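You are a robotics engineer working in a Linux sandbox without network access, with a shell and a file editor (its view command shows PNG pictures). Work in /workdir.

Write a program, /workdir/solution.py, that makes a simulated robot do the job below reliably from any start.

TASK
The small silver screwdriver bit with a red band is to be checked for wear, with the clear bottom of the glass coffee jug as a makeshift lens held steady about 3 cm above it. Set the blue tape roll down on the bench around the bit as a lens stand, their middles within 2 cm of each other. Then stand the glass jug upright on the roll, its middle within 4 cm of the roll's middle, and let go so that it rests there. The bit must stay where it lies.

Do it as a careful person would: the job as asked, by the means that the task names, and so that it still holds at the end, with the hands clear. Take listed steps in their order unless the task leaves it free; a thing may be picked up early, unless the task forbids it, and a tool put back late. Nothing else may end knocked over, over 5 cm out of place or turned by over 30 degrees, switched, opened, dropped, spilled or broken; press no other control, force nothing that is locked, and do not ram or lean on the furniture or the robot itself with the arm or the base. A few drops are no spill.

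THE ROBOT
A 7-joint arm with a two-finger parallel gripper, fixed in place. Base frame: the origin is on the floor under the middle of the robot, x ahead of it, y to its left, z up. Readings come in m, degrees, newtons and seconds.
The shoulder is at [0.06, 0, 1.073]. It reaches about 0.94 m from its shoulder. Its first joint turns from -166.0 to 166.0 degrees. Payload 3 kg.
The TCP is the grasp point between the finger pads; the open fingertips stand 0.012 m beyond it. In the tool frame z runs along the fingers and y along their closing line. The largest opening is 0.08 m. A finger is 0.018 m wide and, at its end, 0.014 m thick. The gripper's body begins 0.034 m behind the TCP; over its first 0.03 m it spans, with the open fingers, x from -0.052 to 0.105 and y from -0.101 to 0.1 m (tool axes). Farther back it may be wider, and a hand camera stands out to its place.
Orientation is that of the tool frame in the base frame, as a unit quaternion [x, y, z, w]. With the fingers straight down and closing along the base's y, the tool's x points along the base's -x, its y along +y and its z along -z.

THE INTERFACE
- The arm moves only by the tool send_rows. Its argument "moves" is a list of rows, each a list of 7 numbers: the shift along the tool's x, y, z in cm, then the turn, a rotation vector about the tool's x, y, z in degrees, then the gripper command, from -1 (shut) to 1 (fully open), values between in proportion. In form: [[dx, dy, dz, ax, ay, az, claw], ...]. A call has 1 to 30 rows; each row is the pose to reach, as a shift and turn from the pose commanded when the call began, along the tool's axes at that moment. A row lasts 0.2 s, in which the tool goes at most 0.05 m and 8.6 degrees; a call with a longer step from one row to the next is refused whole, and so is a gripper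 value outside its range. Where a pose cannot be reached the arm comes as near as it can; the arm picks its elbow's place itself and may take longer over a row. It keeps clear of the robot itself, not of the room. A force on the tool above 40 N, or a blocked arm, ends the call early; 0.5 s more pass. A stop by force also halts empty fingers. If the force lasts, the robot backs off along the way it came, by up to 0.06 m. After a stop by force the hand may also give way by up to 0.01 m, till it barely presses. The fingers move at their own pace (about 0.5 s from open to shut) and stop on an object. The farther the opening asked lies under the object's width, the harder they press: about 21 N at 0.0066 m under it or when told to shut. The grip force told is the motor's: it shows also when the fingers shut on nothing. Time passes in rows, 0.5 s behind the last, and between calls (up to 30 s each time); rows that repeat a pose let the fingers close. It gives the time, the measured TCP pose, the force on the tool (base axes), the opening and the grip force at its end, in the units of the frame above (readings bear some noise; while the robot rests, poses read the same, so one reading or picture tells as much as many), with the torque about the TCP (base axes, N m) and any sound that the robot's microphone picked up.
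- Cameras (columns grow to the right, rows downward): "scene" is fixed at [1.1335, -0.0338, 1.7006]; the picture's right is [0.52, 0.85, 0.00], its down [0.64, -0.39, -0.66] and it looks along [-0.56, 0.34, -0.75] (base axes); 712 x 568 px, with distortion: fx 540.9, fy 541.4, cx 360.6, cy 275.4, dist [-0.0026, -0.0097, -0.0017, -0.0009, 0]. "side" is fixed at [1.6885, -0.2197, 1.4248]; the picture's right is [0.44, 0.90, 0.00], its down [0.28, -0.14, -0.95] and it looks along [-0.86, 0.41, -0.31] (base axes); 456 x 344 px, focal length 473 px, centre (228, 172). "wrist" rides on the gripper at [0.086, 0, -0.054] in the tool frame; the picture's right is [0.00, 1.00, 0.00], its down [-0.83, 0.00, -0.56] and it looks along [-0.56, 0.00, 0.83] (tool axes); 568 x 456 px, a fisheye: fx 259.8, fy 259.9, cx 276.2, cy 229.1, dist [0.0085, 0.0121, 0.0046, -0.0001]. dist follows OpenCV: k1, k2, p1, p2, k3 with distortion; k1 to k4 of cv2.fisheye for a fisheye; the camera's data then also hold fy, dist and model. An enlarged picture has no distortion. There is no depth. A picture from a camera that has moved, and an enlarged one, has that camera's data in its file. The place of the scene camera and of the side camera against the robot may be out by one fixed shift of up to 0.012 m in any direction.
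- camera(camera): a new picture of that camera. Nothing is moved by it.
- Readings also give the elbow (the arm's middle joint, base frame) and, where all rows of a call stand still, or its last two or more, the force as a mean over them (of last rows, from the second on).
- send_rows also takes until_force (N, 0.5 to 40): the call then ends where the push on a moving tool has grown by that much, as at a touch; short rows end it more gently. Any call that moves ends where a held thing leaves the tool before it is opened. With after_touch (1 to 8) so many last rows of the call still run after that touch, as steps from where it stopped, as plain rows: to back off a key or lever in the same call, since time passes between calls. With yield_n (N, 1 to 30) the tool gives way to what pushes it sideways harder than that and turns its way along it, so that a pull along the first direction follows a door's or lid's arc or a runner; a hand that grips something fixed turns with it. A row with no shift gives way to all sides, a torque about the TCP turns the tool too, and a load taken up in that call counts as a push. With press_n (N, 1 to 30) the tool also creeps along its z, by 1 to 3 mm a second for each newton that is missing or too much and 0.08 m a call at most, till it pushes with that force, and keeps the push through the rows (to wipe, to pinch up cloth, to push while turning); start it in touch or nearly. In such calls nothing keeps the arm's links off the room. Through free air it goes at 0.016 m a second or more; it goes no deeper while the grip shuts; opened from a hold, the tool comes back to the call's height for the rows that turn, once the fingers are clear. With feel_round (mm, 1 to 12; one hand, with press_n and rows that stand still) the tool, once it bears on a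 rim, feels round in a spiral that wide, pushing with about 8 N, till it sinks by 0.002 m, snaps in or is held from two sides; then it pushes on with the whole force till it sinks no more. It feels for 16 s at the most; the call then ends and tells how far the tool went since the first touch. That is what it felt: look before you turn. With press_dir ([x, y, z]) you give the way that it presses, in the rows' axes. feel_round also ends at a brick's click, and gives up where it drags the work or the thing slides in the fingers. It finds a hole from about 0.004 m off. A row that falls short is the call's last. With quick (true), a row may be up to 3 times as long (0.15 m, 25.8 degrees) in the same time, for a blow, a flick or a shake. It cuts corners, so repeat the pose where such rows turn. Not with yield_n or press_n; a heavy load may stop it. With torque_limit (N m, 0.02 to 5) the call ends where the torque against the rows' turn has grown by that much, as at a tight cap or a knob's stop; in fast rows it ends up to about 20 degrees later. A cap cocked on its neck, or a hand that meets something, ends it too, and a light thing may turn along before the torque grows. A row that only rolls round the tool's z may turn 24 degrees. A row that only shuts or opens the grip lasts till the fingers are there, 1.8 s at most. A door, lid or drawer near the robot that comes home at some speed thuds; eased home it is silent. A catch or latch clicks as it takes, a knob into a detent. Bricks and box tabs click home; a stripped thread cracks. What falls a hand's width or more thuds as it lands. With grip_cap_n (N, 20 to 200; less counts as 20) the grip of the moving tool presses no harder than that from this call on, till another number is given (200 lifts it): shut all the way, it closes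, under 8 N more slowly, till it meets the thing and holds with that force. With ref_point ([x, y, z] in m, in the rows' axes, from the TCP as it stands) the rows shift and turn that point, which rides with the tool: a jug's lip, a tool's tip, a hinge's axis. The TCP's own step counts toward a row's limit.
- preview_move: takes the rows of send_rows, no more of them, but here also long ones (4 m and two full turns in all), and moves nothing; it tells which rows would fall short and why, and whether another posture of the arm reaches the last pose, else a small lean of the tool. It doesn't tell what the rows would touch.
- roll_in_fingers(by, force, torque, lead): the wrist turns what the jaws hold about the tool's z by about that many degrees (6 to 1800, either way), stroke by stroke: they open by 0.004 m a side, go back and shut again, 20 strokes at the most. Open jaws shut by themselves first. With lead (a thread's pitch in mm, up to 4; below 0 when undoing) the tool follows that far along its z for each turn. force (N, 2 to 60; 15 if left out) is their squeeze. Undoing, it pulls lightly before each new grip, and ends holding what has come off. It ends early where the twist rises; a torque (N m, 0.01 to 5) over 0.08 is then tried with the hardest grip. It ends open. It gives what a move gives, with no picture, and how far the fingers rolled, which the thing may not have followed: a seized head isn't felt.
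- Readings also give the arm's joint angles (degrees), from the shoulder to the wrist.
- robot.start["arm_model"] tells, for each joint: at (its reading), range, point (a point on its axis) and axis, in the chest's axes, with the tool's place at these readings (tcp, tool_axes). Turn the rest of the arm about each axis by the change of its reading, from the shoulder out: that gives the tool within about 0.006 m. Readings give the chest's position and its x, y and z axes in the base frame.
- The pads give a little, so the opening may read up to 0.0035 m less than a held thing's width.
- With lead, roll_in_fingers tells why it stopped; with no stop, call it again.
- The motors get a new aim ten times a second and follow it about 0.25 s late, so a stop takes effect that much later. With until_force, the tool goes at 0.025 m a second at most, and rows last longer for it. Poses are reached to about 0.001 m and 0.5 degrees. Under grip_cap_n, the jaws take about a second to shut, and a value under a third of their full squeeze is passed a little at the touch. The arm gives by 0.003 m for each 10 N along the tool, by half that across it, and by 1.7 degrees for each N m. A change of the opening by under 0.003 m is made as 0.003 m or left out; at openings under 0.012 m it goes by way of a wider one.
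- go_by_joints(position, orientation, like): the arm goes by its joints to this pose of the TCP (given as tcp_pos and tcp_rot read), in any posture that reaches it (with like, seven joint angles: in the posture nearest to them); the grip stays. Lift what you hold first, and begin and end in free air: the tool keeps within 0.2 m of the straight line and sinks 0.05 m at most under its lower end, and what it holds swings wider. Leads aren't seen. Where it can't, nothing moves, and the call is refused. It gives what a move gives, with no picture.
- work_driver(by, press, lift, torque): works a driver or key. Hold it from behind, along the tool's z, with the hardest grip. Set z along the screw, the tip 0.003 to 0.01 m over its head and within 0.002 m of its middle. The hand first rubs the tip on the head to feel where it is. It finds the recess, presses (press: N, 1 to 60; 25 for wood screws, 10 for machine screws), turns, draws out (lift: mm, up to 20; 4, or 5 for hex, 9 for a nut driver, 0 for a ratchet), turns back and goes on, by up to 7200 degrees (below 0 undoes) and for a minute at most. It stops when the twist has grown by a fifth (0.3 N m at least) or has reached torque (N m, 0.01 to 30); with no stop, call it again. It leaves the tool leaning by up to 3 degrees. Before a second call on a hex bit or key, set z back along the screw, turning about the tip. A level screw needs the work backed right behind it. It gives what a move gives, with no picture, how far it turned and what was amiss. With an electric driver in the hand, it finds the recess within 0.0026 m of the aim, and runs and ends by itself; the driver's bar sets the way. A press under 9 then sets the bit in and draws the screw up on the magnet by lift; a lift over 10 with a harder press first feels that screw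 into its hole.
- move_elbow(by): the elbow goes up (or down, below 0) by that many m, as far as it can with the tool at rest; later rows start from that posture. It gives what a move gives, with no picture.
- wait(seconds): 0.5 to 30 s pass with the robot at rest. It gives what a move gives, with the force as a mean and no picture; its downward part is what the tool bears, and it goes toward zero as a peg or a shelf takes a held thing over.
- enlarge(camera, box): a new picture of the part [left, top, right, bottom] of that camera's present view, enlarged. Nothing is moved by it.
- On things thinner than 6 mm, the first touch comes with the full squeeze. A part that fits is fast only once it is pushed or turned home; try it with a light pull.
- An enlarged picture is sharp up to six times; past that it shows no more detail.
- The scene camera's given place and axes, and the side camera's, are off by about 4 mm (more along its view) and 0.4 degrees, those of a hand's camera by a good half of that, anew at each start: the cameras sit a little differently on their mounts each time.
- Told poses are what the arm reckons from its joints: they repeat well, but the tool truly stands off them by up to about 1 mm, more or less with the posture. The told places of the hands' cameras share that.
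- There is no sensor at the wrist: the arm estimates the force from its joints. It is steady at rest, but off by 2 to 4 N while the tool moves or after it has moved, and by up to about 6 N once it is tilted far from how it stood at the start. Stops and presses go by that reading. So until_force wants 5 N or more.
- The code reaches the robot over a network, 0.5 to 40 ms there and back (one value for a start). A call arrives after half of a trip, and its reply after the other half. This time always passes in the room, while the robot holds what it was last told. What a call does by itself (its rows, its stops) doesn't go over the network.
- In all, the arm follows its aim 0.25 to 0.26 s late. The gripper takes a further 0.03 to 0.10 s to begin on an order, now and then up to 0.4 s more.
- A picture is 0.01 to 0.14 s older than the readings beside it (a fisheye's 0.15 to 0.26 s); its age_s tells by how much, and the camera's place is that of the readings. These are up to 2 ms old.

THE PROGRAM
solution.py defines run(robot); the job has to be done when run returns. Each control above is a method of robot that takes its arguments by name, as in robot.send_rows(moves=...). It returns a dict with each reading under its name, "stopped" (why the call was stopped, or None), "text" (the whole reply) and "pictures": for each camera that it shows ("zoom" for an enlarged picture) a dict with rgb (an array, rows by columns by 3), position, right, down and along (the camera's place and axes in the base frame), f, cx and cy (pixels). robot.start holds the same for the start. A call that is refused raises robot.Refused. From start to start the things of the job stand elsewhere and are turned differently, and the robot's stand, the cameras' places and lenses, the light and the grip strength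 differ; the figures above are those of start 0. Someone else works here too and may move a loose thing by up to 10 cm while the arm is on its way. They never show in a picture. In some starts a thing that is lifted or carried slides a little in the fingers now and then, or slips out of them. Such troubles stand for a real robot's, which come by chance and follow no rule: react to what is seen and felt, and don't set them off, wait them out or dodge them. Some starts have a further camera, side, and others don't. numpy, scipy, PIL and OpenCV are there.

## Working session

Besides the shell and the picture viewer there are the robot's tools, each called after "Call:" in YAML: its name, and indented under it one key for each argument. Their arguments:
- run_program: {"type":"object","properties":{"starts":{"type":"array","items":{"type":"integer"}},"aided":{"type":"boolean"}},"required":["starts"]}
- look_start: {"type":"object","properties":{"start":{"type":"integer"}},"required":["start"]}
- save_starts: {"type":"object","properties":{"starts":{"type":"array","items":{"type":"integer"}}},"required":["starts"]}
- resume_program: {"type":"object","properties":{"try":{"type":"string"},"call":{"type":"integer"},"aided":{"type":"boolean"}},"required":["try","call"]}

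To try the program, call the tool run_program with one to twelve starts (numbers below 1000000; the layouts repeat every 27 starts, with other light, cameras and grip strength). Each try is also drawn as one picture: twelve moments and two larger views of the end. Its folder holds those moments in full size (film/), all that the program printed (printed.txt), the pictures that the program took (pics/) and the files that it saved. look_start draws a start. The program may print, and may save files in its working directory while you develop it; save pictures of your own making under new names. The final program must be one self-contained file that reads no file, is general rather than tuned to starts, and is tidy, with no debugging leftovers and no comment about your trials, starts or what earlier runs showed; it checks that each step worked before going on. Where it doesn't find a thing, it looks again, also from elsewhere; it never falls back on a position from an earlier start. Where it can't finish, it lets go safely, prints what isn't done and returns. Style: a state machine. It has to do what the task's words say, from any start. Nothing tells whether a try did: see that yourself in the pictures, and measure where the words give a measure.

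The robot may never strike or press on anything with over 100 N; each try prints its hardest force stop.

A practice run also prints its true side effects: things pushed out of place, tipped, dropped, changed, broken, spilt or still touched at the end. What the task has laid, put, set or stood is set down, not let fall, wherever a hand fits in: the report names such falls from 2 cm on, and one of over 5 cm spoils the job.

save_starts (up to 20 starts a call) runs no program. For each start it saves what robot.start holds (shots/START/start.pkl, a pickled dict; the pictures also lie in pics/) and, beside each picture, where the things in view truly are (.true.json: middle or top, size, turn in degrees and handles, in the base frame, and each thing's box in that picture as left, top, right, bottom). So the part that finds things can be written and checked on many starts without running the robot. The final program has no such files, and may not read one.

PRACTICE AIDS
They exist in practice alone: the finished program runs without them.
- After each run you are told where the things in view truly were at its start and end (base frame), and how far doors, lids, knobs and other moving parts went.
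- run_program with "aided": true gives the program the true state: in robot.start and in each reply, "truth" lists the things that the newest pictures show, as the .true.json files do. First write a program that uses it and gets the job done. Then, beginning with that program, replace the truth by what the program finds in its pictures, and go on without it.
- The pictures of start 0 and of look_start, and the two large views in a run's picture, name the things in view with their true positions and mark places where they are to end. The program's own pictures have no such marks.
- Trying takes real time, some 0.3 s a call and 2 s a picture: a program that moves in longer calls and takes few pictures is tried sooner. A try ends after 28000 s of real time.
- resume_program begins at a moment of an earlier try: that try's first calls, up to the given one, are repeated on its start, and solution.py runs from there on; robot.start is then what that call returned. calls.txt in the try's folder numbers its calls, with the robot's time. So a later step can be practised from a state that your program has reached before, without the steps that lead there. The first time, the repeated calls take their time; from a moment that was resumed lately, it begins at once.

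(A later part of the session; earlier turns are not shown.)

View /workdir/tmp/m.png

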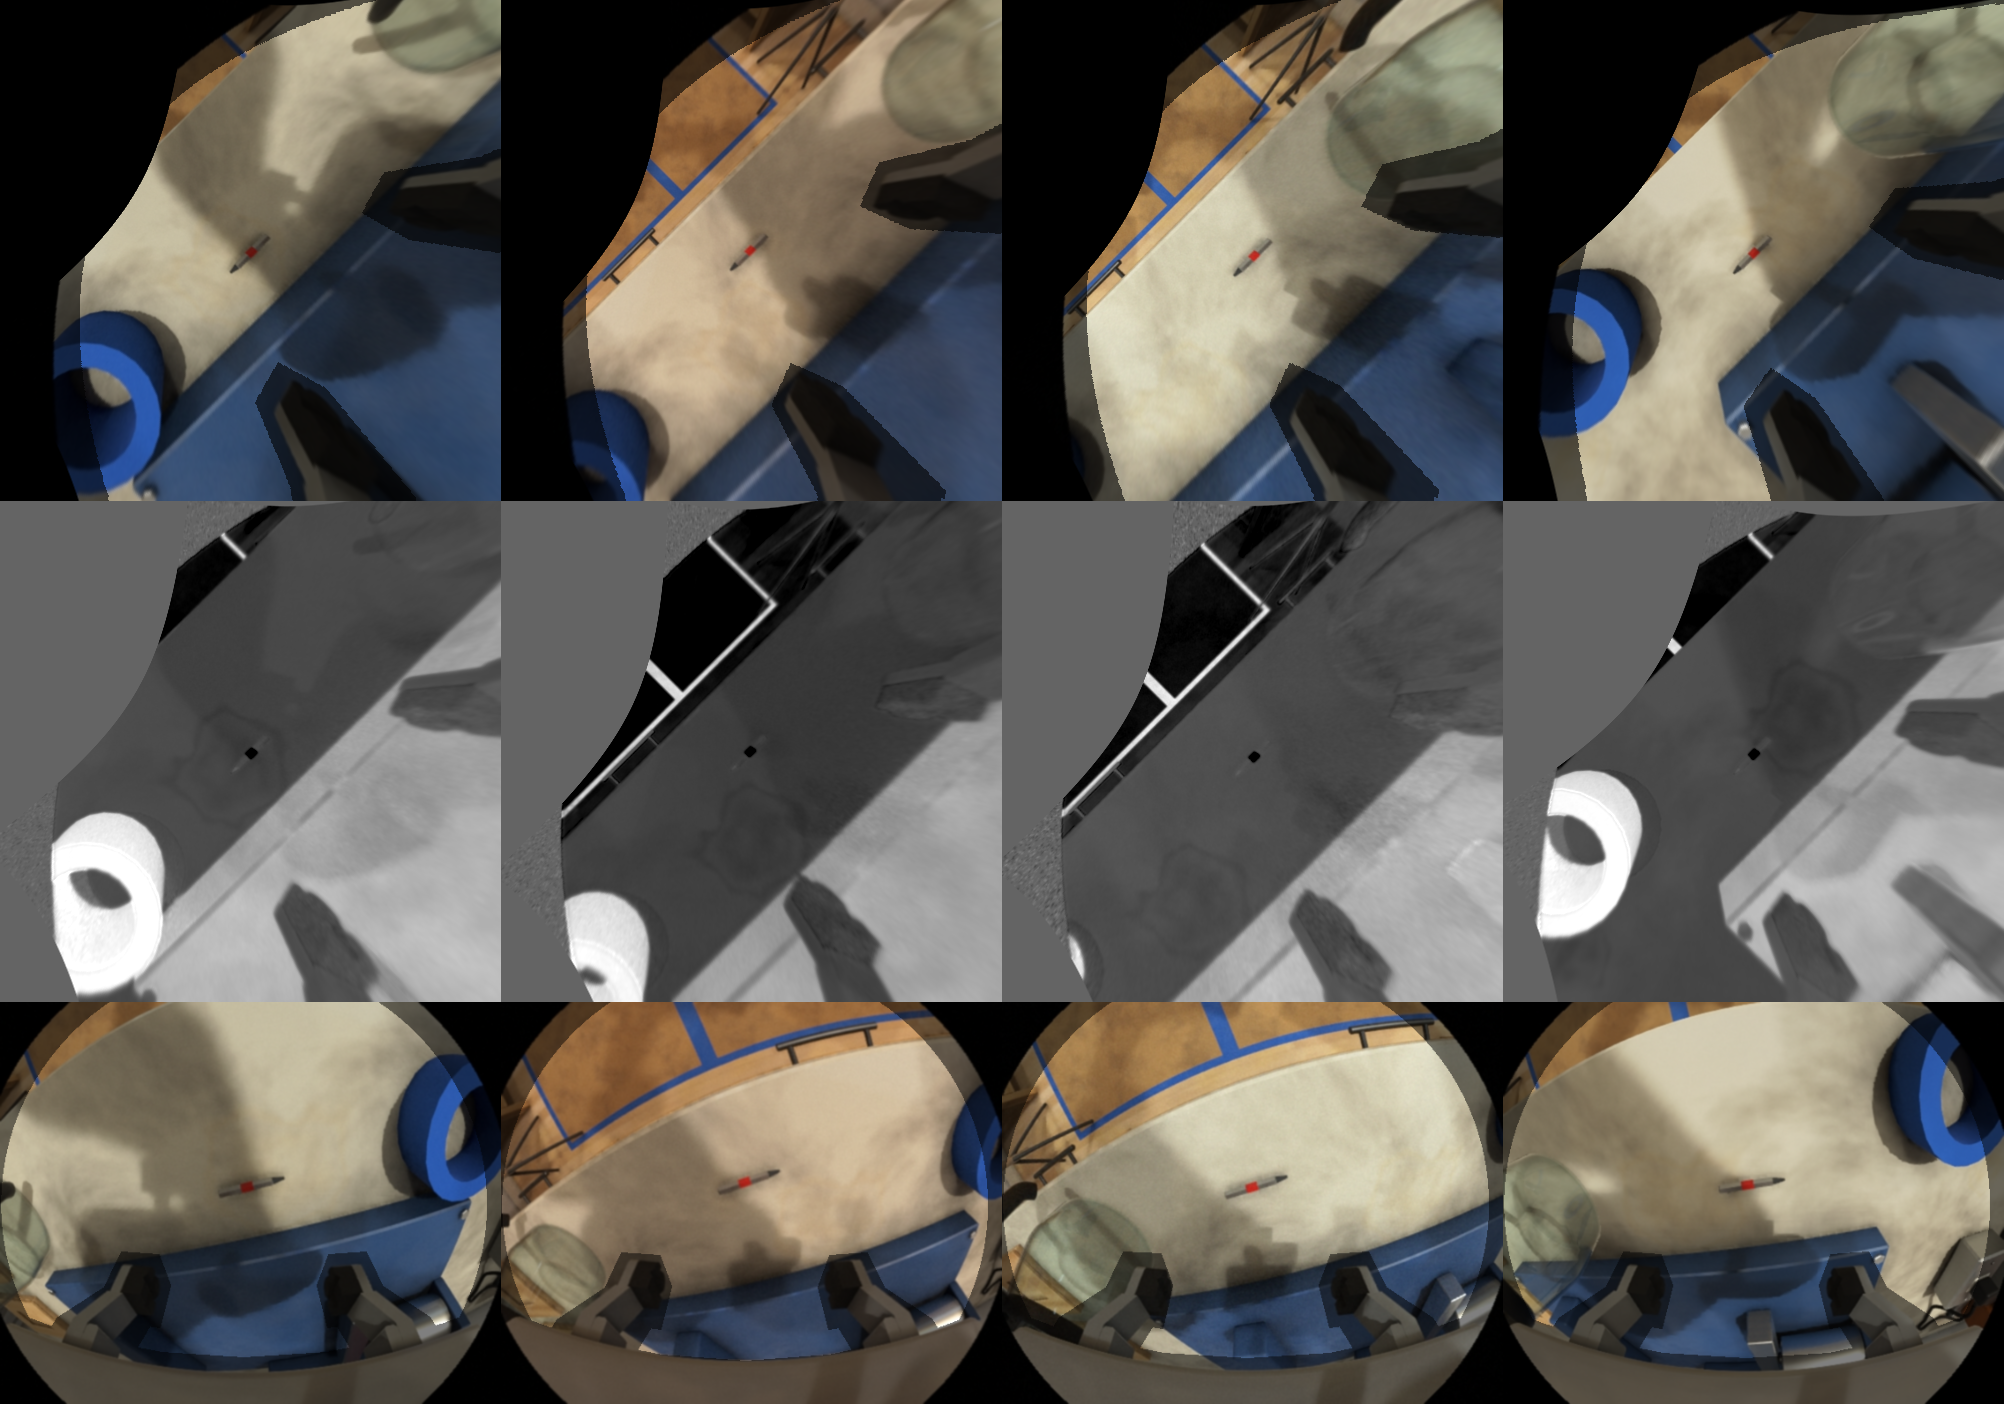

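```bash
cd /workdir && ls -la . src tmp runs && cat src/a_head.py && cat src/b_vision.py
```

```text
.:
total 40
drwxr-xr-x  8 agent agent 4096 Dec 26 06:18 .
drwxr-xr-x 22 root  root  4096 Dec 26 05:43 ..
drwxr-xr-x  2 agent agent 4096 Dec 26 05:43 pics
drwxr-xr-x  6 agent agent 4096 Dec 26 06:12 runs
drwxr-xr-x 42 agent agent 4096 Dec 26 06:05 shots
-rw-r--r--  1 agent agent 4472 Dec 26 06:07 solution.py
drwxr-xr-x  2 agent agent 4096 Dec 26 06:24 src
drwxr-xr-x  3 agent agent 4096 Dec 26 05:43 start0
drwxr-xr-x  2 agent agent 4096 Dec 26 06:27 tmp

runs:
total 24
drwxr-xr-x 6 agent agent 4096 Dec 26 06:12 .
drwxr-xr-x 8 agent agent 4096 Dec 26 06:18 ..
drwxr-xr-x 4 agent agent 4096 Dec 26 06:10 003_start0
drwxr-xr-x 4 agent agent 4096 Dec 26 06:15 004_start1
drwxr-xr-x 4 agent agent 4096 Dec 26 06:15 004_start2
drwxr-xr-x 4 agent agent 4096 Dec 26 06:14 004_start3

src:
total 28
drwxr-xr-x 2 agent agent  4096 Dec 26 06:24 .
drwxr-xr-x 8 agent agent  4096 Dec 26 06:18 ..
-rw-r--r-- 1 agent agent  1603 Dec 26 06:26 a_head.py
-rw-r--r-- 1 agent agent 15814 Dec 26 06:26 b_vision.py

tmp:
total 20084
drwxr-xr-x 2 agent agent    4096 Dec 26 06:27 .
drwxr-xr-x 8 agent agent    4096 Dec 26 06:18 ..
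-rw-r--r-- 1 agent agent    1260 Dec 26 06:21 cal.py
-rw-r--r-- 1 agent agent 2932969 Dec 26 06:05 crop.png
-rw-r--r-- 1 agent agent     770 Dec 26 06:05 crop.py
-rw-r--r-- 1 agent agent    1454 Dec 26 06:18 data.py
-rw-r--r-- 1 agent agent    1084 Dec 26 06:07 geo.py
-rw-r--r-- 1 agent agent 2359814 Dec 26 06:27 m.png
-rw-r--r-- 1 agent agent    1801 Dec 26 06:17 meas.py
-rw-r--r-- 1 agent agent     387 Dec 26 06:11 mont.py
-rw-r--r-- 1 agent agent   10440 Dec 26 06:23 o.txt
-rw-r--r-- 1 agent agent 2413381 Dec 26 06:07 ortho.png
-rw-r--r-- 1 agent agent    1865 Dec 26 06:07 ortho.py
-rw-r--r-- 1 agent agent     842 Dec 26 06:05 sheet.py
-rw-r--r-- 1 agent agent 4248662 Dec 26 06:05 sheet0.png
-rw-r--r-- 1 agent agent 4338342 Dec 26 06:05 sheet18.png
-rw-r--r-- 1 agent agent 4160987 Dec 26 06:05 sheet9.png
-rw-r--r-- 1 agent agent     486 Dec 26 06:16 showlog.py
-rw-r--r-- 1 agent agent     549 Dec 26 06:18 t1.py
-rw-r--r-- 1 agent agent     688 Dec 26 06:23 t2.py
-rw-r--r-- 1 agent agent    1033 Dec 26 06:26 t3.py
-rw-r--r-- 1 agent agent     476 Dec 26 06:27 t4.py
-rw-r--r-- 1 agent agent   17417 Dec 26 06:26 vis.py
"""Set the tape roll down around the screwdriver bit, then stand the glass jug on the roll.

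The roll and the jug's black collar are found by fitting their outlines in the pictures, the
bit by its red band. Both things are pinched by the wall from above, carried low, watched in
the hand and lowered until they touch. Lengths are in metres, angles in radians, places in
the robot's base frame.
"""
from collections import namedtuple

import cv2
import numpy as np
from scipy.spatial.transform import Rotation

UP = np.array([0.0, 0.0, 1.0])
BENCH = 0.86  # height of the bench top

# Upright tubes: radii, and the heights of both rims over the foot of the thing.
Tube = namedtuple("Tube", "inner outer low high")
ROLL = Tube(0.037, 0.056, 0.0, 0.036)
COLLAR = Tube(0.0485, 0.0503, 0.108, 0.122)
JUG_RADIUS = 0.064
JUG_HEIGHT = 0.132
HANDLE_LINE = np.array([[0.056, 0.116], [0.086, 0.116], [0.099, 0.103], [0.099, 0.040]])  # (radius, height)
HANDLE_RADIUS = 0.008
HANDLE_REACH = 0.109
BIT_LENGTH = 0.041


def level(angle):
    """Horizontal unit vector(s) at the given angle(s) from the base's x."""
    return np.stack([np.cos(angle), np.sin(angle), np.zeros_like(angle)], -1)


def bearing(vector):
    return np.arctan2(vector[1], vector[0])


def wrap(angle):
    return (angle + np.pi) % (2 * np.pi) - np.pi


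def unit(vectors):
    return vectors / (np.linalg.norm(vectors, axis=-1, keepdims=True) + 1e-12)


def apart(a, b):
    """Horizontal distance."""
    return np.linalg.norm((np.asarray(a) - b)[..., :2], axis=-1)


def at_height(point, z):
    return np.array([point[0], point[1], z])


# ---------------------------------------------------------------------------- seeing

class View:
    """A picture with its camera model and the colour cues drawn from it."""

    def __init__(self, picture, hand=None):
        self.eye = np.array(picture["position"], float)
        self.axes = np.array([picture["right"], picture["down"], picture["along"]], float)
        self.focal = np.array([picture["f"], picture.get("fy", picture["f"])], float)
        self.centre = np.array([picture["cx"], picture["cy"]], float)
        self.fisheye = picture.get("model") == "fisheye"
        self.dist = np.r_[np.array(picture.get("dist", []), float), np.zeros(5)]
        self.rgb = cv2.GaussianBlur(picture["rgb"].astype(np.float32), (0, 0), 0.7)
        red, green, blue = cv2.split(np.log(self.rgb + 8))
        self.blue = blue - red
        self.red = red - np.maximum(green, blue)
        self.dark = -np.maximum(np.maximum(red, green), blue)
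        self.open = np.ones(self.dark.shape, np.float32)
        if self.fisheye:
            self._mask_lens_rim()
        if hand is not None:
            self._mask_hand(*hand)

    def _mask_lens_rim(self):
        rows, columns = np.indices(self.dark.shape)
        angle = np.hypot(columns - self.centre[0], rows - self.centre[1]) / self.focal[0]
        self.open[angle > 1.06] = 0

    def _mask_hand(self, tcp, axes, width):
        def hide(corners):
            pixels = self.project(tcp + np.array(corners) @ axes.T)
            cv2.fillConvexPoly(self.open, cv2.convexHull(pixels.astype(np.int32)), 0)

        for side in (-1, 1):
            for sections in (((0.014, -0.002, 0.018), (-0.011, -0.002, 0.018)),
                             ((-0.007, 0.002, 0.018), (-0.026, 0.012, 0.034), (-0.04, 0.012, 0.036))):
                hide([(x, side * (width / 2 + y), z) for z, *span in sections
                      for y in span for x in (-0.012, 0.012)])
        for y in np.arange(-0.12, 0.12, 0.02):
            hide([(x, y + dy, z) for x, z in ((0.0, -0.028), (0.03, -0.036), (0.03, -0.07)) for dy in (0, 0.02)])

    def project(self, points):
        q = (np.asarray(points) - self.eye) @ self.axes.T
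        k = self.dist
        if self.fisheye:
            r = np.hypot(q[..., 0], q[..., 1]) + 1e-12
            t = np.minimum(np.arctan2(r, q[..., 2]), 1.7)
            bent = t * (1 + t**2 * (k[0] + t**2 * (k[1] + t**2 * (k[2] + t**2 * k[3]))))
            flat = q[..., :2] * (bent / r)[..., None]
        else:
            x, y = np.moveaxis(q[..., :2] / np.maximum(q[..., 2:], 1e-3), -1, 0)
            x, y = np.clip(x, -1.5, 1.5), np.clip(y, -1.5, 1.5)
            r2 = x * x + y * y
            gain = 1 + r2 * (k[0] + r2 * (k[1] + r2 * k[4]))
            flat = np.stack([x * gain + 2 * k[2] * x * y + k[3] * (r2 + 2 * x * x),
                             y * gain + 2 * k[3] * x * y + k[2] * (r2 + 2 * y * y)], -1)
        return flat * self.focal + self.centre - 0.5

    @staticmethod
    def sample(image, pixels):
        """Image values at a two-dimensional array of pixels; zero outside the picture."""
        return cv2.remap(image, pixels.astype(np.float32), None, cv2.INTER_LINEAR)

    def pixel_size(self, point):
        return np.linalg.norm(point - self.eye) / self.focal[0]


class TopView:
    """A square of a horizontal plane, as a view shows it."""

    def __init__(self, view, middle, half, z, cell):
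        ticks = np.arange(-half, half + cell / 2, cell)
        x, y = np.meshgrid(middle[0] + ticks, middle[1] + ticks)
        self.cell = cell
        self.points = np.stack([x, y, np.full_like(x, z)], -1)
        self.pixels = view.project(self.points)
        self.open = view.sample(view.open, self.pixels) > 0.99

    def of(self, image):
        return View.sample(image, self.pixels)

    def disc(self, radius):
        size = 2 * max(1, round(radius / self.cell)) + 1
        return cv2.getStructuringElement(cv2.MORPH_ELLIPSE, (size, size))

    def ring(self, inner, outer):
        n = int(outer / self.cell) + 1
        radius = np.hypot(*np.mgrid[-n:n + 1, -n:n + 1]) * self.cell
        return (radius >= inner) & (radius <= outer)

    def ring_mean(self, values, inner, outer):
        """Mean of the visible values on a ring around each cell, and the visible share of that ring."""
        kernel = self.ring(inner, outer).astype(np.float32)
        kernel /= kernel.sum()
        shown = self.open.astype(np.float32)
        share = cv2.filter2D(shown, -1, kernel, borderType=cv2.BORDER_CONSTANT)
        total = cv2.filter2D(values * shown, -1, kernel, borderType=cv2.BORDER_CONSTANT)
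        return total / np.maximum(share, 0.05), share

    def peaks(self, score, count, spacing):
        score = score.copy()
        for _ in range(count):
            best = np.unravel_index(np.argmax(score), score.shape)
            if score[best] <= 0:
                return
            yield self.points[best]
            score[apart(self.points, self.points[best]) < spacing] = 0


# foot: middle of the underside; axis: its upward direction; fit: share of the outline that
# the picture bears out; shown: share of the outline that is in view.
Seen = namedtuple("Seen", "foot axis fit shown handle", defaults=(None,))
Edge = namedtuple("Edge", "normal offset")  # the clamp's plate lies where point @ normal > offset


def upright_turn(axis):
    """The shortest rotation that takes the vertical to the axis."""
    pivot = np.cross(UP, axis)
    return Rotation.from_rotvec(unit(pivot) * np.arctan2(np.linalg.norm(pivot), axis[2])).as_matrix()


def tilt_of(axis):
    return np.arccos(np.clip(axis[2], -1, 1))


def misses_tube(tube, eye, points):
    """Whether the sight lines through the points pass the tube by (all in the tube's frame)."""
    rays = points - eye
    drop = np.where(np.abs(rays[:, 2]) < 1e-6, 1e-6, rays[:, 2])
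    ends = [eye[:2] + rays[:, :2] * np.maximum((z - eye[2]) / drop, 0)[:, None] for z in (tube.low, tube.high)]
    span = ends[1] - ends[0]
    along = np.clip(-(ends[0] * span).sum(1) / ((span * span).sum(1) + 1e-12), 0, 1)
    nearest = np.linalg.norm(ends[0] + along[:, None] * span, axis=1)
    farthest = np.linalg.norm(ends, axis=2).max(0)
    return (nearest > tube.outer) | (farthest < tube.inner)


def outline(view, tube, foot, axis):
    """Points of the tube's rims that lie on its outline, and their outward normals in the picture."""
    turn = upright_turn(axis)
    eye = (view.eye - foot) @ turn
    spokes = level(np.linspace(0, 2 * np.pi, 72, endpoint=False))
    rims = [(r, z) for r in (tube.inner, tube.outer) for z in (tube.low, tube.high)]
    points = np.concatenate([spokes * r + UP * z for r, z in rims])
    tangents = np.tile(np.cross(UP, spokes), (len(rims), 1))
    across = unit(np.cross(tangents, points - eye)) * 2e-4
    ahead, behind = misses_tube(tube, eye, points + across), misses_tube(tube, eye, points - across)
    keep = ahead != behind
    across = np.where(ahead[:, None], across, -across)[keep] @ turn.T
    points, tangents = foot + points[keep] @ turn.T, tangents[keep] @ turn.T
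    pixels = view.project(points)
    normals = unit(view.project(points + tangents * 1e-4) - pixels)[:, ::-1] * [1, -1]
    outward = np.sign(((view.project(points + across) - pixels) * normals).sum(1))
    return points, normals * outward[:, None]


def find_edges(view, cue, pixels, normals, reach):
    """Along each normal: the offset and depth of the cue's clearest fall, and whether it is in view."""
    steps = np.arange(-round(reach) - 1, round(reach) + 1.1, 0.5)
    lines = pixels[:, None] + steps[:, None] * normals[:, None]
    profile = view.sample(cue, lines)
    shown = view.sample(view.open, lines) > 0.99
    shown = shown[:, :-4] & shown[:, 4:]
    fall = (profile[:, :-4] - profile[:, 4:]) * shown
    offsets = steps[2:-2]
    best = np.argmax(fall * np.exp(-0.5 * (offsets / (reach + 1)) ** 2), 1)
    return offsets[best], fall[np.arange(len(best)), best], shown[:, len(offsets) // 2]


def fit_tube(view, cue, tube, foot, axis=UP, slack=0.012, loose=False):
    """Shift the tube until its outline lies on the cue's edges; a loose one may also rise and lean."""
    freedoms = [0, 1, 2, 3, 4] if loose else [0, 1]
    stiffness = np.diag([1 / 0.02, 1 / 0.02, 1 / 0.02, 1 / 0.1, 1 / 0.1])[np.ix_(freedoms, freedoms)]
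    height = (tube.low + tube.high) / 2
    middle = foot + axis * height
    widest = slack / view.pixel_size(middle)
    for reach in np.geomspace(max(widest, 3), 2.5, 7):
        points, normals = outline(view, tube, middle - axis * height, axis)
        if len(points) < 10:
            return Seen(foot, axis, 0.0, 0.0)
        pixels = view.project(points)
        offsets, falls, _ = find_edges(view, cue, pixels, normals, reach)
        motions = [*np.eye(3), *(np.cross(pivot, points - middle) for pivot in np.eye(3)[:2])]
        slopes = np.stack([((view.project(points + 1e-5 * motions[i]) - pixels) * normals).sum(1) / 1e-5
                           for i in freedoms], 1)
        step = np.zeros(5)
        for spread in np.geomspace(reach, max(1.0, reach / 5), 5):
            weights = np.clip(falls / 0.3 - 0.2, 0, 1) / (1 + ((offsets - slopes @ step[freedoms]) / spread) ** 2) ** 2
            weighted = slopes.T * weights / spread**2
            step[freedoms] = np.linalg.solve(weighted @ slopes + stiffness**2, weighted @ offsets)
        middle = middle + step[:3]
        axis = Rotation.from_rotvec([*step[3:], 0]).apply(axis)
    foot = middle - axis * height
    points, normals = outline(view, tube, foot, axis)
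    if len(points) < 10:
        return Seen(foot, axis, 0.0, 0.0)
    allowed = max(1.5, 0.0012 / view.pixel_size(middle))
    offsets, falls, shown = find_edges(view, cue, view.project(points), normals, 2 * allowed + 1)
    met = shown & (np.abs(offsets) <= allowed) & (falls > 0.12)
    return Seen(foot, axis, met.sum() / max(shown.sum(), 1), shown.mean())


def best_of(found, least):
    found = [thing for thing in found if thing.fit >= least]
    return max(found, key=lambda thing: thing.fit, default=None)


def find_roll(view, middle, half):
    """The roll lying on the bench within half of middle, or None."""
    top = TopView(view, middle, half + 0.08, BENCH + ROLL.high, 0.003)
    blue = top.of(np.clip(view.blue, 0, 1.5))
    face, share = top.ring_mean(blue, ROLL.inner + 0.002, ROLL.outer - 0.002)
    around, _ = top.ring_mean(blue, ROLL.outer + 0.003, ROLL.outer + 0.02)
    hole, _ = top.ring_mean(blue, 0, ROLL.inner - 0.003)
    score = (face - 0.7 * around - 0.3 * hole) * (share > 0.5) * (face > 0.4)
    fits = [fit_tube(view, view.blue, ROLL, at_height(peak, BENCH)) for peak in top.peaks(score, 5, 0.03)]
    return best_of([fit for fit in fits if fit.shown > 0.5], 0.0)


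def find_handle(view, foot):
    """Direction of the jug's handle, and how clearly it stands out dark there."""
    line = np.concatenate([np.linspace(a, b, n, endpoint=False)
                           for a, b, n in zip(HANDLE_LINE, HANDLE_LINE[1:], (6, 3, 8))])
    angles = np.radians(np.arange(0, 360, 2.0))
    points = foot + level(angles)[:, None] * line[:, :1] + UP * line[:, 1:]
    across = unit(np.cross(np.gradient(points, axis=1), points - view.eye)) * (HANDLE_RADIUS + 0.004)
    pixels = [view.project(points + k * across) for k in (-1, -0.35, 0.35, 1)]
    left, inner_left, inner_right, right = (view.sample(view.dark, p) for p in pixels)
    shown = np.all([view.sample(view.open, p) > 0.99 for p in pixels], 0)
    core = (inner_left + inner_right) / 2
    contrast = np.clip(core - left, -0.3, 0.6) + np.clip(core - right, -0.3, 0.6)
    score = (contrast * shown).sum(1) / np.maximum(shown.sum(1), 8) / 1.2
    return angles[np.argmax(score)], score.max()


def find_jug(view, middle, half, base=BENCH):
    """The jug standing at the height base within half of middle, or None."""
    top = TopView(view, middle, half + 0.08, base + (COLLAR.low + COLLAR.high) / 2, 0.002)
    dark = np.where(top.open, top.of(view.dark), 0).astype(np.float32)
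    ridge = np.clip(cv2.morphologyEx(dark, cv2.MORPH_TOPHAT, top.disc(0.02)), 0, 0.8)
    band, share = top.ring_mean(ridge, COLLAR.inner - 0.001, COLLAR.outer + 0.001)
    inside, _ = top.ring_mean(ridge, 0.02, 0.034)
    outside, _ = top.ring_mean(ridge, 0.062, 0.072)
    score = (band - (inside + outside) / 2) * (share > 0.5)
    found = []
    for peak in top.peaks(score, 6, 0.02):
        jug = fit_tube(view, view.dark, COLLAR, at_height(peak, base), slack=0.006)
        handle, clearness = find_handle(view, jug.foot)
        if jug.shown > 0.45:
            found.append(jug._replace(fit=0.7 * jug.fit + 0.3 * clearness, handle=handle))
    return best_of(found, 0.0)


def shaft_contrast(view, band):
    """How clearly a thin straight shaft runs through the point."""
    spokes = level(np.radians(np.arange(0, 180, 4.0)))[:, None, None]
    along = np.r_[-16:-5, 6:17][:, None, None] * 0.001
    across = np.array([-8, -2, -1, 0, 1, 2, 8])[:, None] * 0.001
    points = band + spokes * along + np.cross(UP, spokes) * across
    dark = view.sample(view.dark, view.project(points).reshape(len(spokes), -1, 2)).reshape(points.shape[:3])
    left, right = dark[..., 1:-1] - dark[..., :1], dark[..., 1:-1] - dark[..., -1:]
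    stands_out = np.maximum(np.minimum(left, right), np.minimum(-left, -right))
    return np.clip(stands_out, 0, 0.4).mean((1, 2)).max()


def find_bit(view, middle, half):
    """The bit lying on the bench within half of middle, or None: a lone red spot on a grey shaft."""
    top = TopView(view, middle, half + 0.02, BENCH + 0.004, 0.001 if half < 0.3 else 0.0015)
    red = top.of(np.maximum(view.red, 0)) * top.open
    spot, share = top.ring_mean(red, 0, 0.0025)
    ground = cv2.dilate(red, top.ring(0.013, 0.016).astype(np.uint8))
    found = []
    for peak in top.peaks((spot - ground - 0.05) * (share > 0.9) * (ground < 0.3), 4, 0.02):
        distance = apart(top.points, peak)
        near, around = distance < 0.007, ground[distance < 0.001].min()
        redness = red[near].max() - around
        weights = np.clip(red[near] - around - redness / 2, 0, None) + 1e-9
        band = weights @ top.points[near] / weights.sum()
        fit = min(redness / 0.4, 1) * min(0.5 + shaft_contrast(view, band) / 0.15, 1)
        found.append(Seen(at_height(band, BENCH), UP, fit, 1.0))
    return best_of(found, 0.0)


def find_plate_edge(view, middle, roll):
    """The straight front edge of the clamp's broad blue plate near middle, or None."""
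    top = TopView(view, middle, 0.25, BENCH, 0.002)
    blue = top.of(view.blue)
    grey = top.open & (apart(top.points, middle) < 0.05)
    if not grey.any():
        return None
    blue -= np.quantile(blue[grey], 0.3)
    shown = top.open.copy()
    if roll is not None:
        wider = Tube(0.0, ROLL.outer + 0.008, 0.0, ROLL.high + 0.004)
        shown &= misses_tube(wider, view.eye - roll, top.points.reshape(-1, 3) - roll).reshape(shown.shape)
    plate = cv2.morphologyEx((shown & (blue > 0.4)).astype(np.uint8), cv2.MORPH_OPEN, top.disc(0.02))
    bare = cv2.dilate((shown & (blue <= 0.4)).astype(np.uint8), top.disc(top.cell))
    border = top.points[(plate & bare) > 0]
    if len(border) < 60:
        return None
    normals = level(bearing(middle) + np.radians(np.arange(-55, 55.1, 0.5)))
    bins = np.arange(0.02, 0.22, 0.002)
    votes = np.array([np.histogram((border - middle) @ normal, bins)[0] for normal in normals])
    votes = votes[:, :-1] + votes[:, 1:]
    row, column = np.unravel_index(np.argmax(votes), votes.shape)
    if votes[row, column] < 60:
        return None
    depth = (border - middle) @ normals[row]
    depth = np.median(depth[np.abs(depth - bins[column + 1]) < 0.004])
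    return Edge(normals[row], middle @ normals[row] + depth - top.cell / 2)
```

```bash
cd /workdir && cat solution.py && cat tmp/data.py tmp/showlog.py tmp/t2.py tmp/mont.py
```

```text
import numpy as np, pickle
from scipy.spatial.transform import Rotation as Rot
Z=np.array([0,0,1.]); SH=np.array([0.06,0,1.073])
def tool(h,t=0):
    H=np.array([np.cos(h),np.sin(h),0]); t=np.radians(t)
    z=np.sin(t)*H-np.cos(t)*Z; x=-np.cos(t)*H-np.sin(t)*Z
    return np.column_stack([x,np.cross(z,x),z])
def stretch(p,R):
    c=p-0.207*R[:,2]-SH; a=c@R[:,2]
    return np.hypot(a,np.sqrt(c@c-a*a)-0.088)
class Arm:
    def __init__(s,robot): s.r=robot; s.last=robot.start; s.g=1; s.log=[]; s.truth={}; s.note(robot.start,'start')
    def note(s,r,tag):
        for t in r.get('truth',[]) or []: s.truth[t['name']]=t
        s.log.append((tag,r))
        print('--',tag,list(r.get('pictures',{})),r['text'].replace('\n',' | ')[:700])
        if 'tcp_pos' in r: s.last=r
        return r
    @property
    def p(s): return np.array(s.last['tcp_pos'])
    @property
    def R(s): return Rot.from_quat(s.last['tcp_rot']).as_matrix()
    def move(s,p,R=None,g=None,step=0.03,tag='move',**kw):
        R=s.R if R is None else R
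        if g is not None: s.g=g
        d=s.R.T@(p-s.p); w=Rot.from_matrix(s.R.T@R).as_rotvec(degrees=True)
        n=int(min(30,max(1,np.ceil(max(np.linalg.norm(d)/step,np.linalg.norm(w)/6)))))
        rows=[[*(d*100*k/n),*(w*k/n),s.g] for k in range(1,n+1)]
        r=s.note(s.r.send_rows(moves=rows,**kw),tag)
        print('   err mm',np.round((s.p-p)*1000,1),'deg %.2f'%np.degrees(Rot.from_matrix(s.R.T@R).magnitude()),'stretch %.3f'%stretch(p,R))
        return r
    def grip(s,g,**kw):
        s.g=g; return s.note(s.r.send_rows(moves=[[0]*6+[g]]*3,**kw),'grip')
    def look(s,c='wrist',tag='look'):
        r=s.note(s.r.camera(camera=c),tag)
        print('   truth',[(t['name'][:8],t.get('centre'),t.get('yaw'),t.get('tilt')) for t in r.get('truth',[]) if 'centre' in t]); return r
def run(robot):
    a=Arm(robot)
    try: go(a)
    finally: pickle.dump(a.log,open('log.pkl','wb'))
def go(a):
    T=a.truth; B=0.86
    roll=np.array(T["painter's tape roll"]['centre']); bit=np.array(T['driver bit']['centre'])
    head=lambda p:np.arctan2(p[1],p[0]-.06)
    U=lambda h:np.array([np.cos(h),np.sin(h),0])
    h=head(bit); a.move(np.r_[bit[:2],B+.2]-0.02*U(h),tool(h)); a.look(tag='bit high')
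    a.move(np.r_[bit[:2],B+.1],tool(h)); a.look(tag='bit low')
    a.note(a.r.enlarge(camera='wrist',box=[200,120,360,280]),'zoom')
    h=head(roll); a.move(np.r_[roll[:2],B+.12],tool(h)); a.look(tag='roll')
    roll=np.array(T["painter's tape roll"]['centre'])
    R=tool(h); off=R[:,1]*0.047
    a.move(np.r_[roll[:2],B+.06]+off,R,g=0.1); a.look(tag='roll pre')
    a.move(np.r_[roll[:2],B+.021]+off,R,step=0.01,until_force=8)
    a.grip(-1); a.look(tag='roll gripped')
    a.move(np.r_[roll[:2],B+.041]+off,R,step=0.01); a.look(tag='roll lifted')
    a.note(a.r.wait(seconds=0.5),'wait')
    goal=np.r_[bit[:2],B]-0.007*U(np.pi/4)
    a.move(goal+off+Z*.041,R,step=0.02); a.look(tag='roll over')
    a.move(goal+off+Z*.017,R,step=0.004,until_force=6)
    a.grip(0.1); a.move(goal+off+Z*.12,R); a.look(tag='roll set')
    j=T['coffee jug']; y=np.radians(j['yaw']); ax=np.array(j['centre'])-0.0225*U(y); ax[2]=B
    h=head(ax)
    a.move(a.p+Z*.13)
    a.move(ax+Z*.24-U(h)*.1,tool(h,10)); a.look(tag='jug high')
    j=T['coffee jug']; y=np.radians(j['yaw']); ax=np.array(j['centre'])-0.0225*U(y); ax[2]=B
    best=None
    for hh in h+np.radians(np.arange(-60,61,5)):
        for side in (1,-1):
            for t in range(0,31,2):
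                R=tool(hh,t); off=side*R[:,1]*0.048
                rel=abs(np.degrees((np.arctan2(off[1],off[0])-y+np.pi)%(2*np.pi)-np.pi))
                if not 40<rel<135: continue
                if max(stretch(ax+off+Z*.17,R),stretch(ax+off+Z*.12,R))>0.70: continue
                c=t+abs(np.degrees(hh-h))*.1
                if best is None or c<best[0]: best=(c,R,off,t,rel,np.degrees(hh-h),side)
    print(best); _,R,off=best[:3]
    a.move(ax+off+Z*.17,R,g=0); a.look(tag='jug pre')
    a.move(ax+off+Z*.12,R,step=0.01,until_force=8)
    a.note(a.r.wait(seconds=0.5),'wait')
    a.grip(-1); a.look(tag='jug gripped')
    a.move(ax+off+Z*.14,R,step=0.005); a.look(tag='jug lifted'); a.look('scene');
    a.note(a.r.wait(seconds=0.5),'wait')
    a.move(ax+off+Z*.17,R,step=0.01)
    a.move(goal+off+Z*.17,R,step=0.02); a.look(tag='jug over'); a.look('scene')
    a.move(goal+off+Z*.15,R,step=0.004,until_force=6); a.look(tag='jug down')
    a.grip(0); a.move(goal+off+Z*.25,R); a.look(tag='jug set')
import pickle,json,glob,numpy as np
from scipy.spatial.transform import Rotation
def tr(things):
    t={x['name']:x for x in things}; o={}
    if "painter's tape roll" in t: r=t["painter's tape roll"]; o['roll']=np.array(r['centre'])-[0,0,.018]; o['rolltilt']=r['tilt']
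    if 'coffee jug' in t:
        j=t['coffee jug']; y=np.radians(j['yaw']); o['jug']=np.array(j['centre'])-.0225*np.array([np.cos(y),np.sin(y),0])-[0,0,.066]; o['yaw']=y; o['jugtilt']=j['tilt']
    if 'driver bit' in t: o['bit']=np.array(t['driver bit']['centre']); o['bityaw']=np.radians(t['driver bit']['yaw'])
    if 'gluing bench top' in t: o['top']=t['gluing bench top']
    return o
def hand(r): return np.array(r['tcp_pos']),Rotation.from_quat(r['tcp_rot']).as_matrix(),r['width']
def starts(rng):
    for s in rng:
        d=pickle.load(open(f'shots/{s}/start.pkl','rb')); th=[]
        for c in d['pictures']: th+=json.load(open(f'shots/{s}/pics/000_{c}.true.json'))['things']
        for c,p in d['pictures'].items(): yield f'{s} {c}',p,hand(d) if c=='wrist' else None,tr(th)
def logs(pat):
    for f in sorted(glob.glob(pat)):
        L=pickle.load(open(f+'/log.pkl','rb')); known={}
        for i,(tag,r) in enumerate(L):
            if 'tcp_pos' in r: h=hand(r)
            known.update(tr(r.get('truth') or []))
            for c,p in r.get('pictures',{}).items():
                if tag!='start': yield f'{f[5:]} {i} {tag} {c}',p,h if c=='wrist' else None,dict(known)
import pickle,sys,numpy as np
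for d in sys.argv[1:]:
    L=pickle.load(open(d+'/log.pkl','rb')); print(d)
    for tag,r in L:
        if 'clock' not in r: continue
        t={x['name']:x for x in r.get('truth') or []}
        print('%-6s'%tag,r.get('clock'),r['tcp_pos'],'w',r['width'],'F',r['finger_force'],r['wrist_force'],(r['stopped'] or '')[:45],[(n[:3],t[n]['centre'],t[n]['yaw'],t[n]['tilt']) for n in t if n[:4] in('pain','coff')],[k for k in r if 'sound' in k or 'hear' in k])
import sys,time; sys.path.insert(0,'tmp')
from vis import *; from data import *
for name,p,h,t in logs('runs/00[34]_*'):
    if 'wrist' not in name: continue
    v=View(p,h)
    for k,cue,tube in(('roll',v.blue,ROLL),('jug',v.dark,COLLAR)):
        if k not in name: continue
        o=''
        for d in ([0,0,0],[.003,-.003,.008],[0,0,.016]):
            t0=time.time();s=fit_tube(v,cue,tube,t[k]+d,loose=True)
            mid=s.foot+s.axis*(tube.low+tube.high)/2-UP*(tube.low+tube.high)/2
            o+=' | %s tilt %.1f fit %.2f sh %.2f'%(np.round((mid-t[k])*1000).astype(int),np.degrees(tilt_of(s.axis)),s.fit,s.shown)
        print(name[4:-6].ljust(24),o,'%.2fs'%(time.time()-t0))
import sys,glob,cv2,numpy as np,os
out=sys.argv[1]; cols=int(sys.argv[2]); fs=sys.argv[3:]
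ims=[]
for f in fs:
    im=cv2.imread(f); im=cv2.resize(im,(568,456)); cv2.putText(im,os.path.basename(f)[:-4],(5,20),0,.6,(0,255,255),2); ims.append(im)
while len(ims)%cols: ims.append(np.zeros_like(ims[0]))
cv2.imwrite(out,np.vstack([np.hstack(ims[i:i+cols]) for i in range(0,len(ims),cols)]))
```

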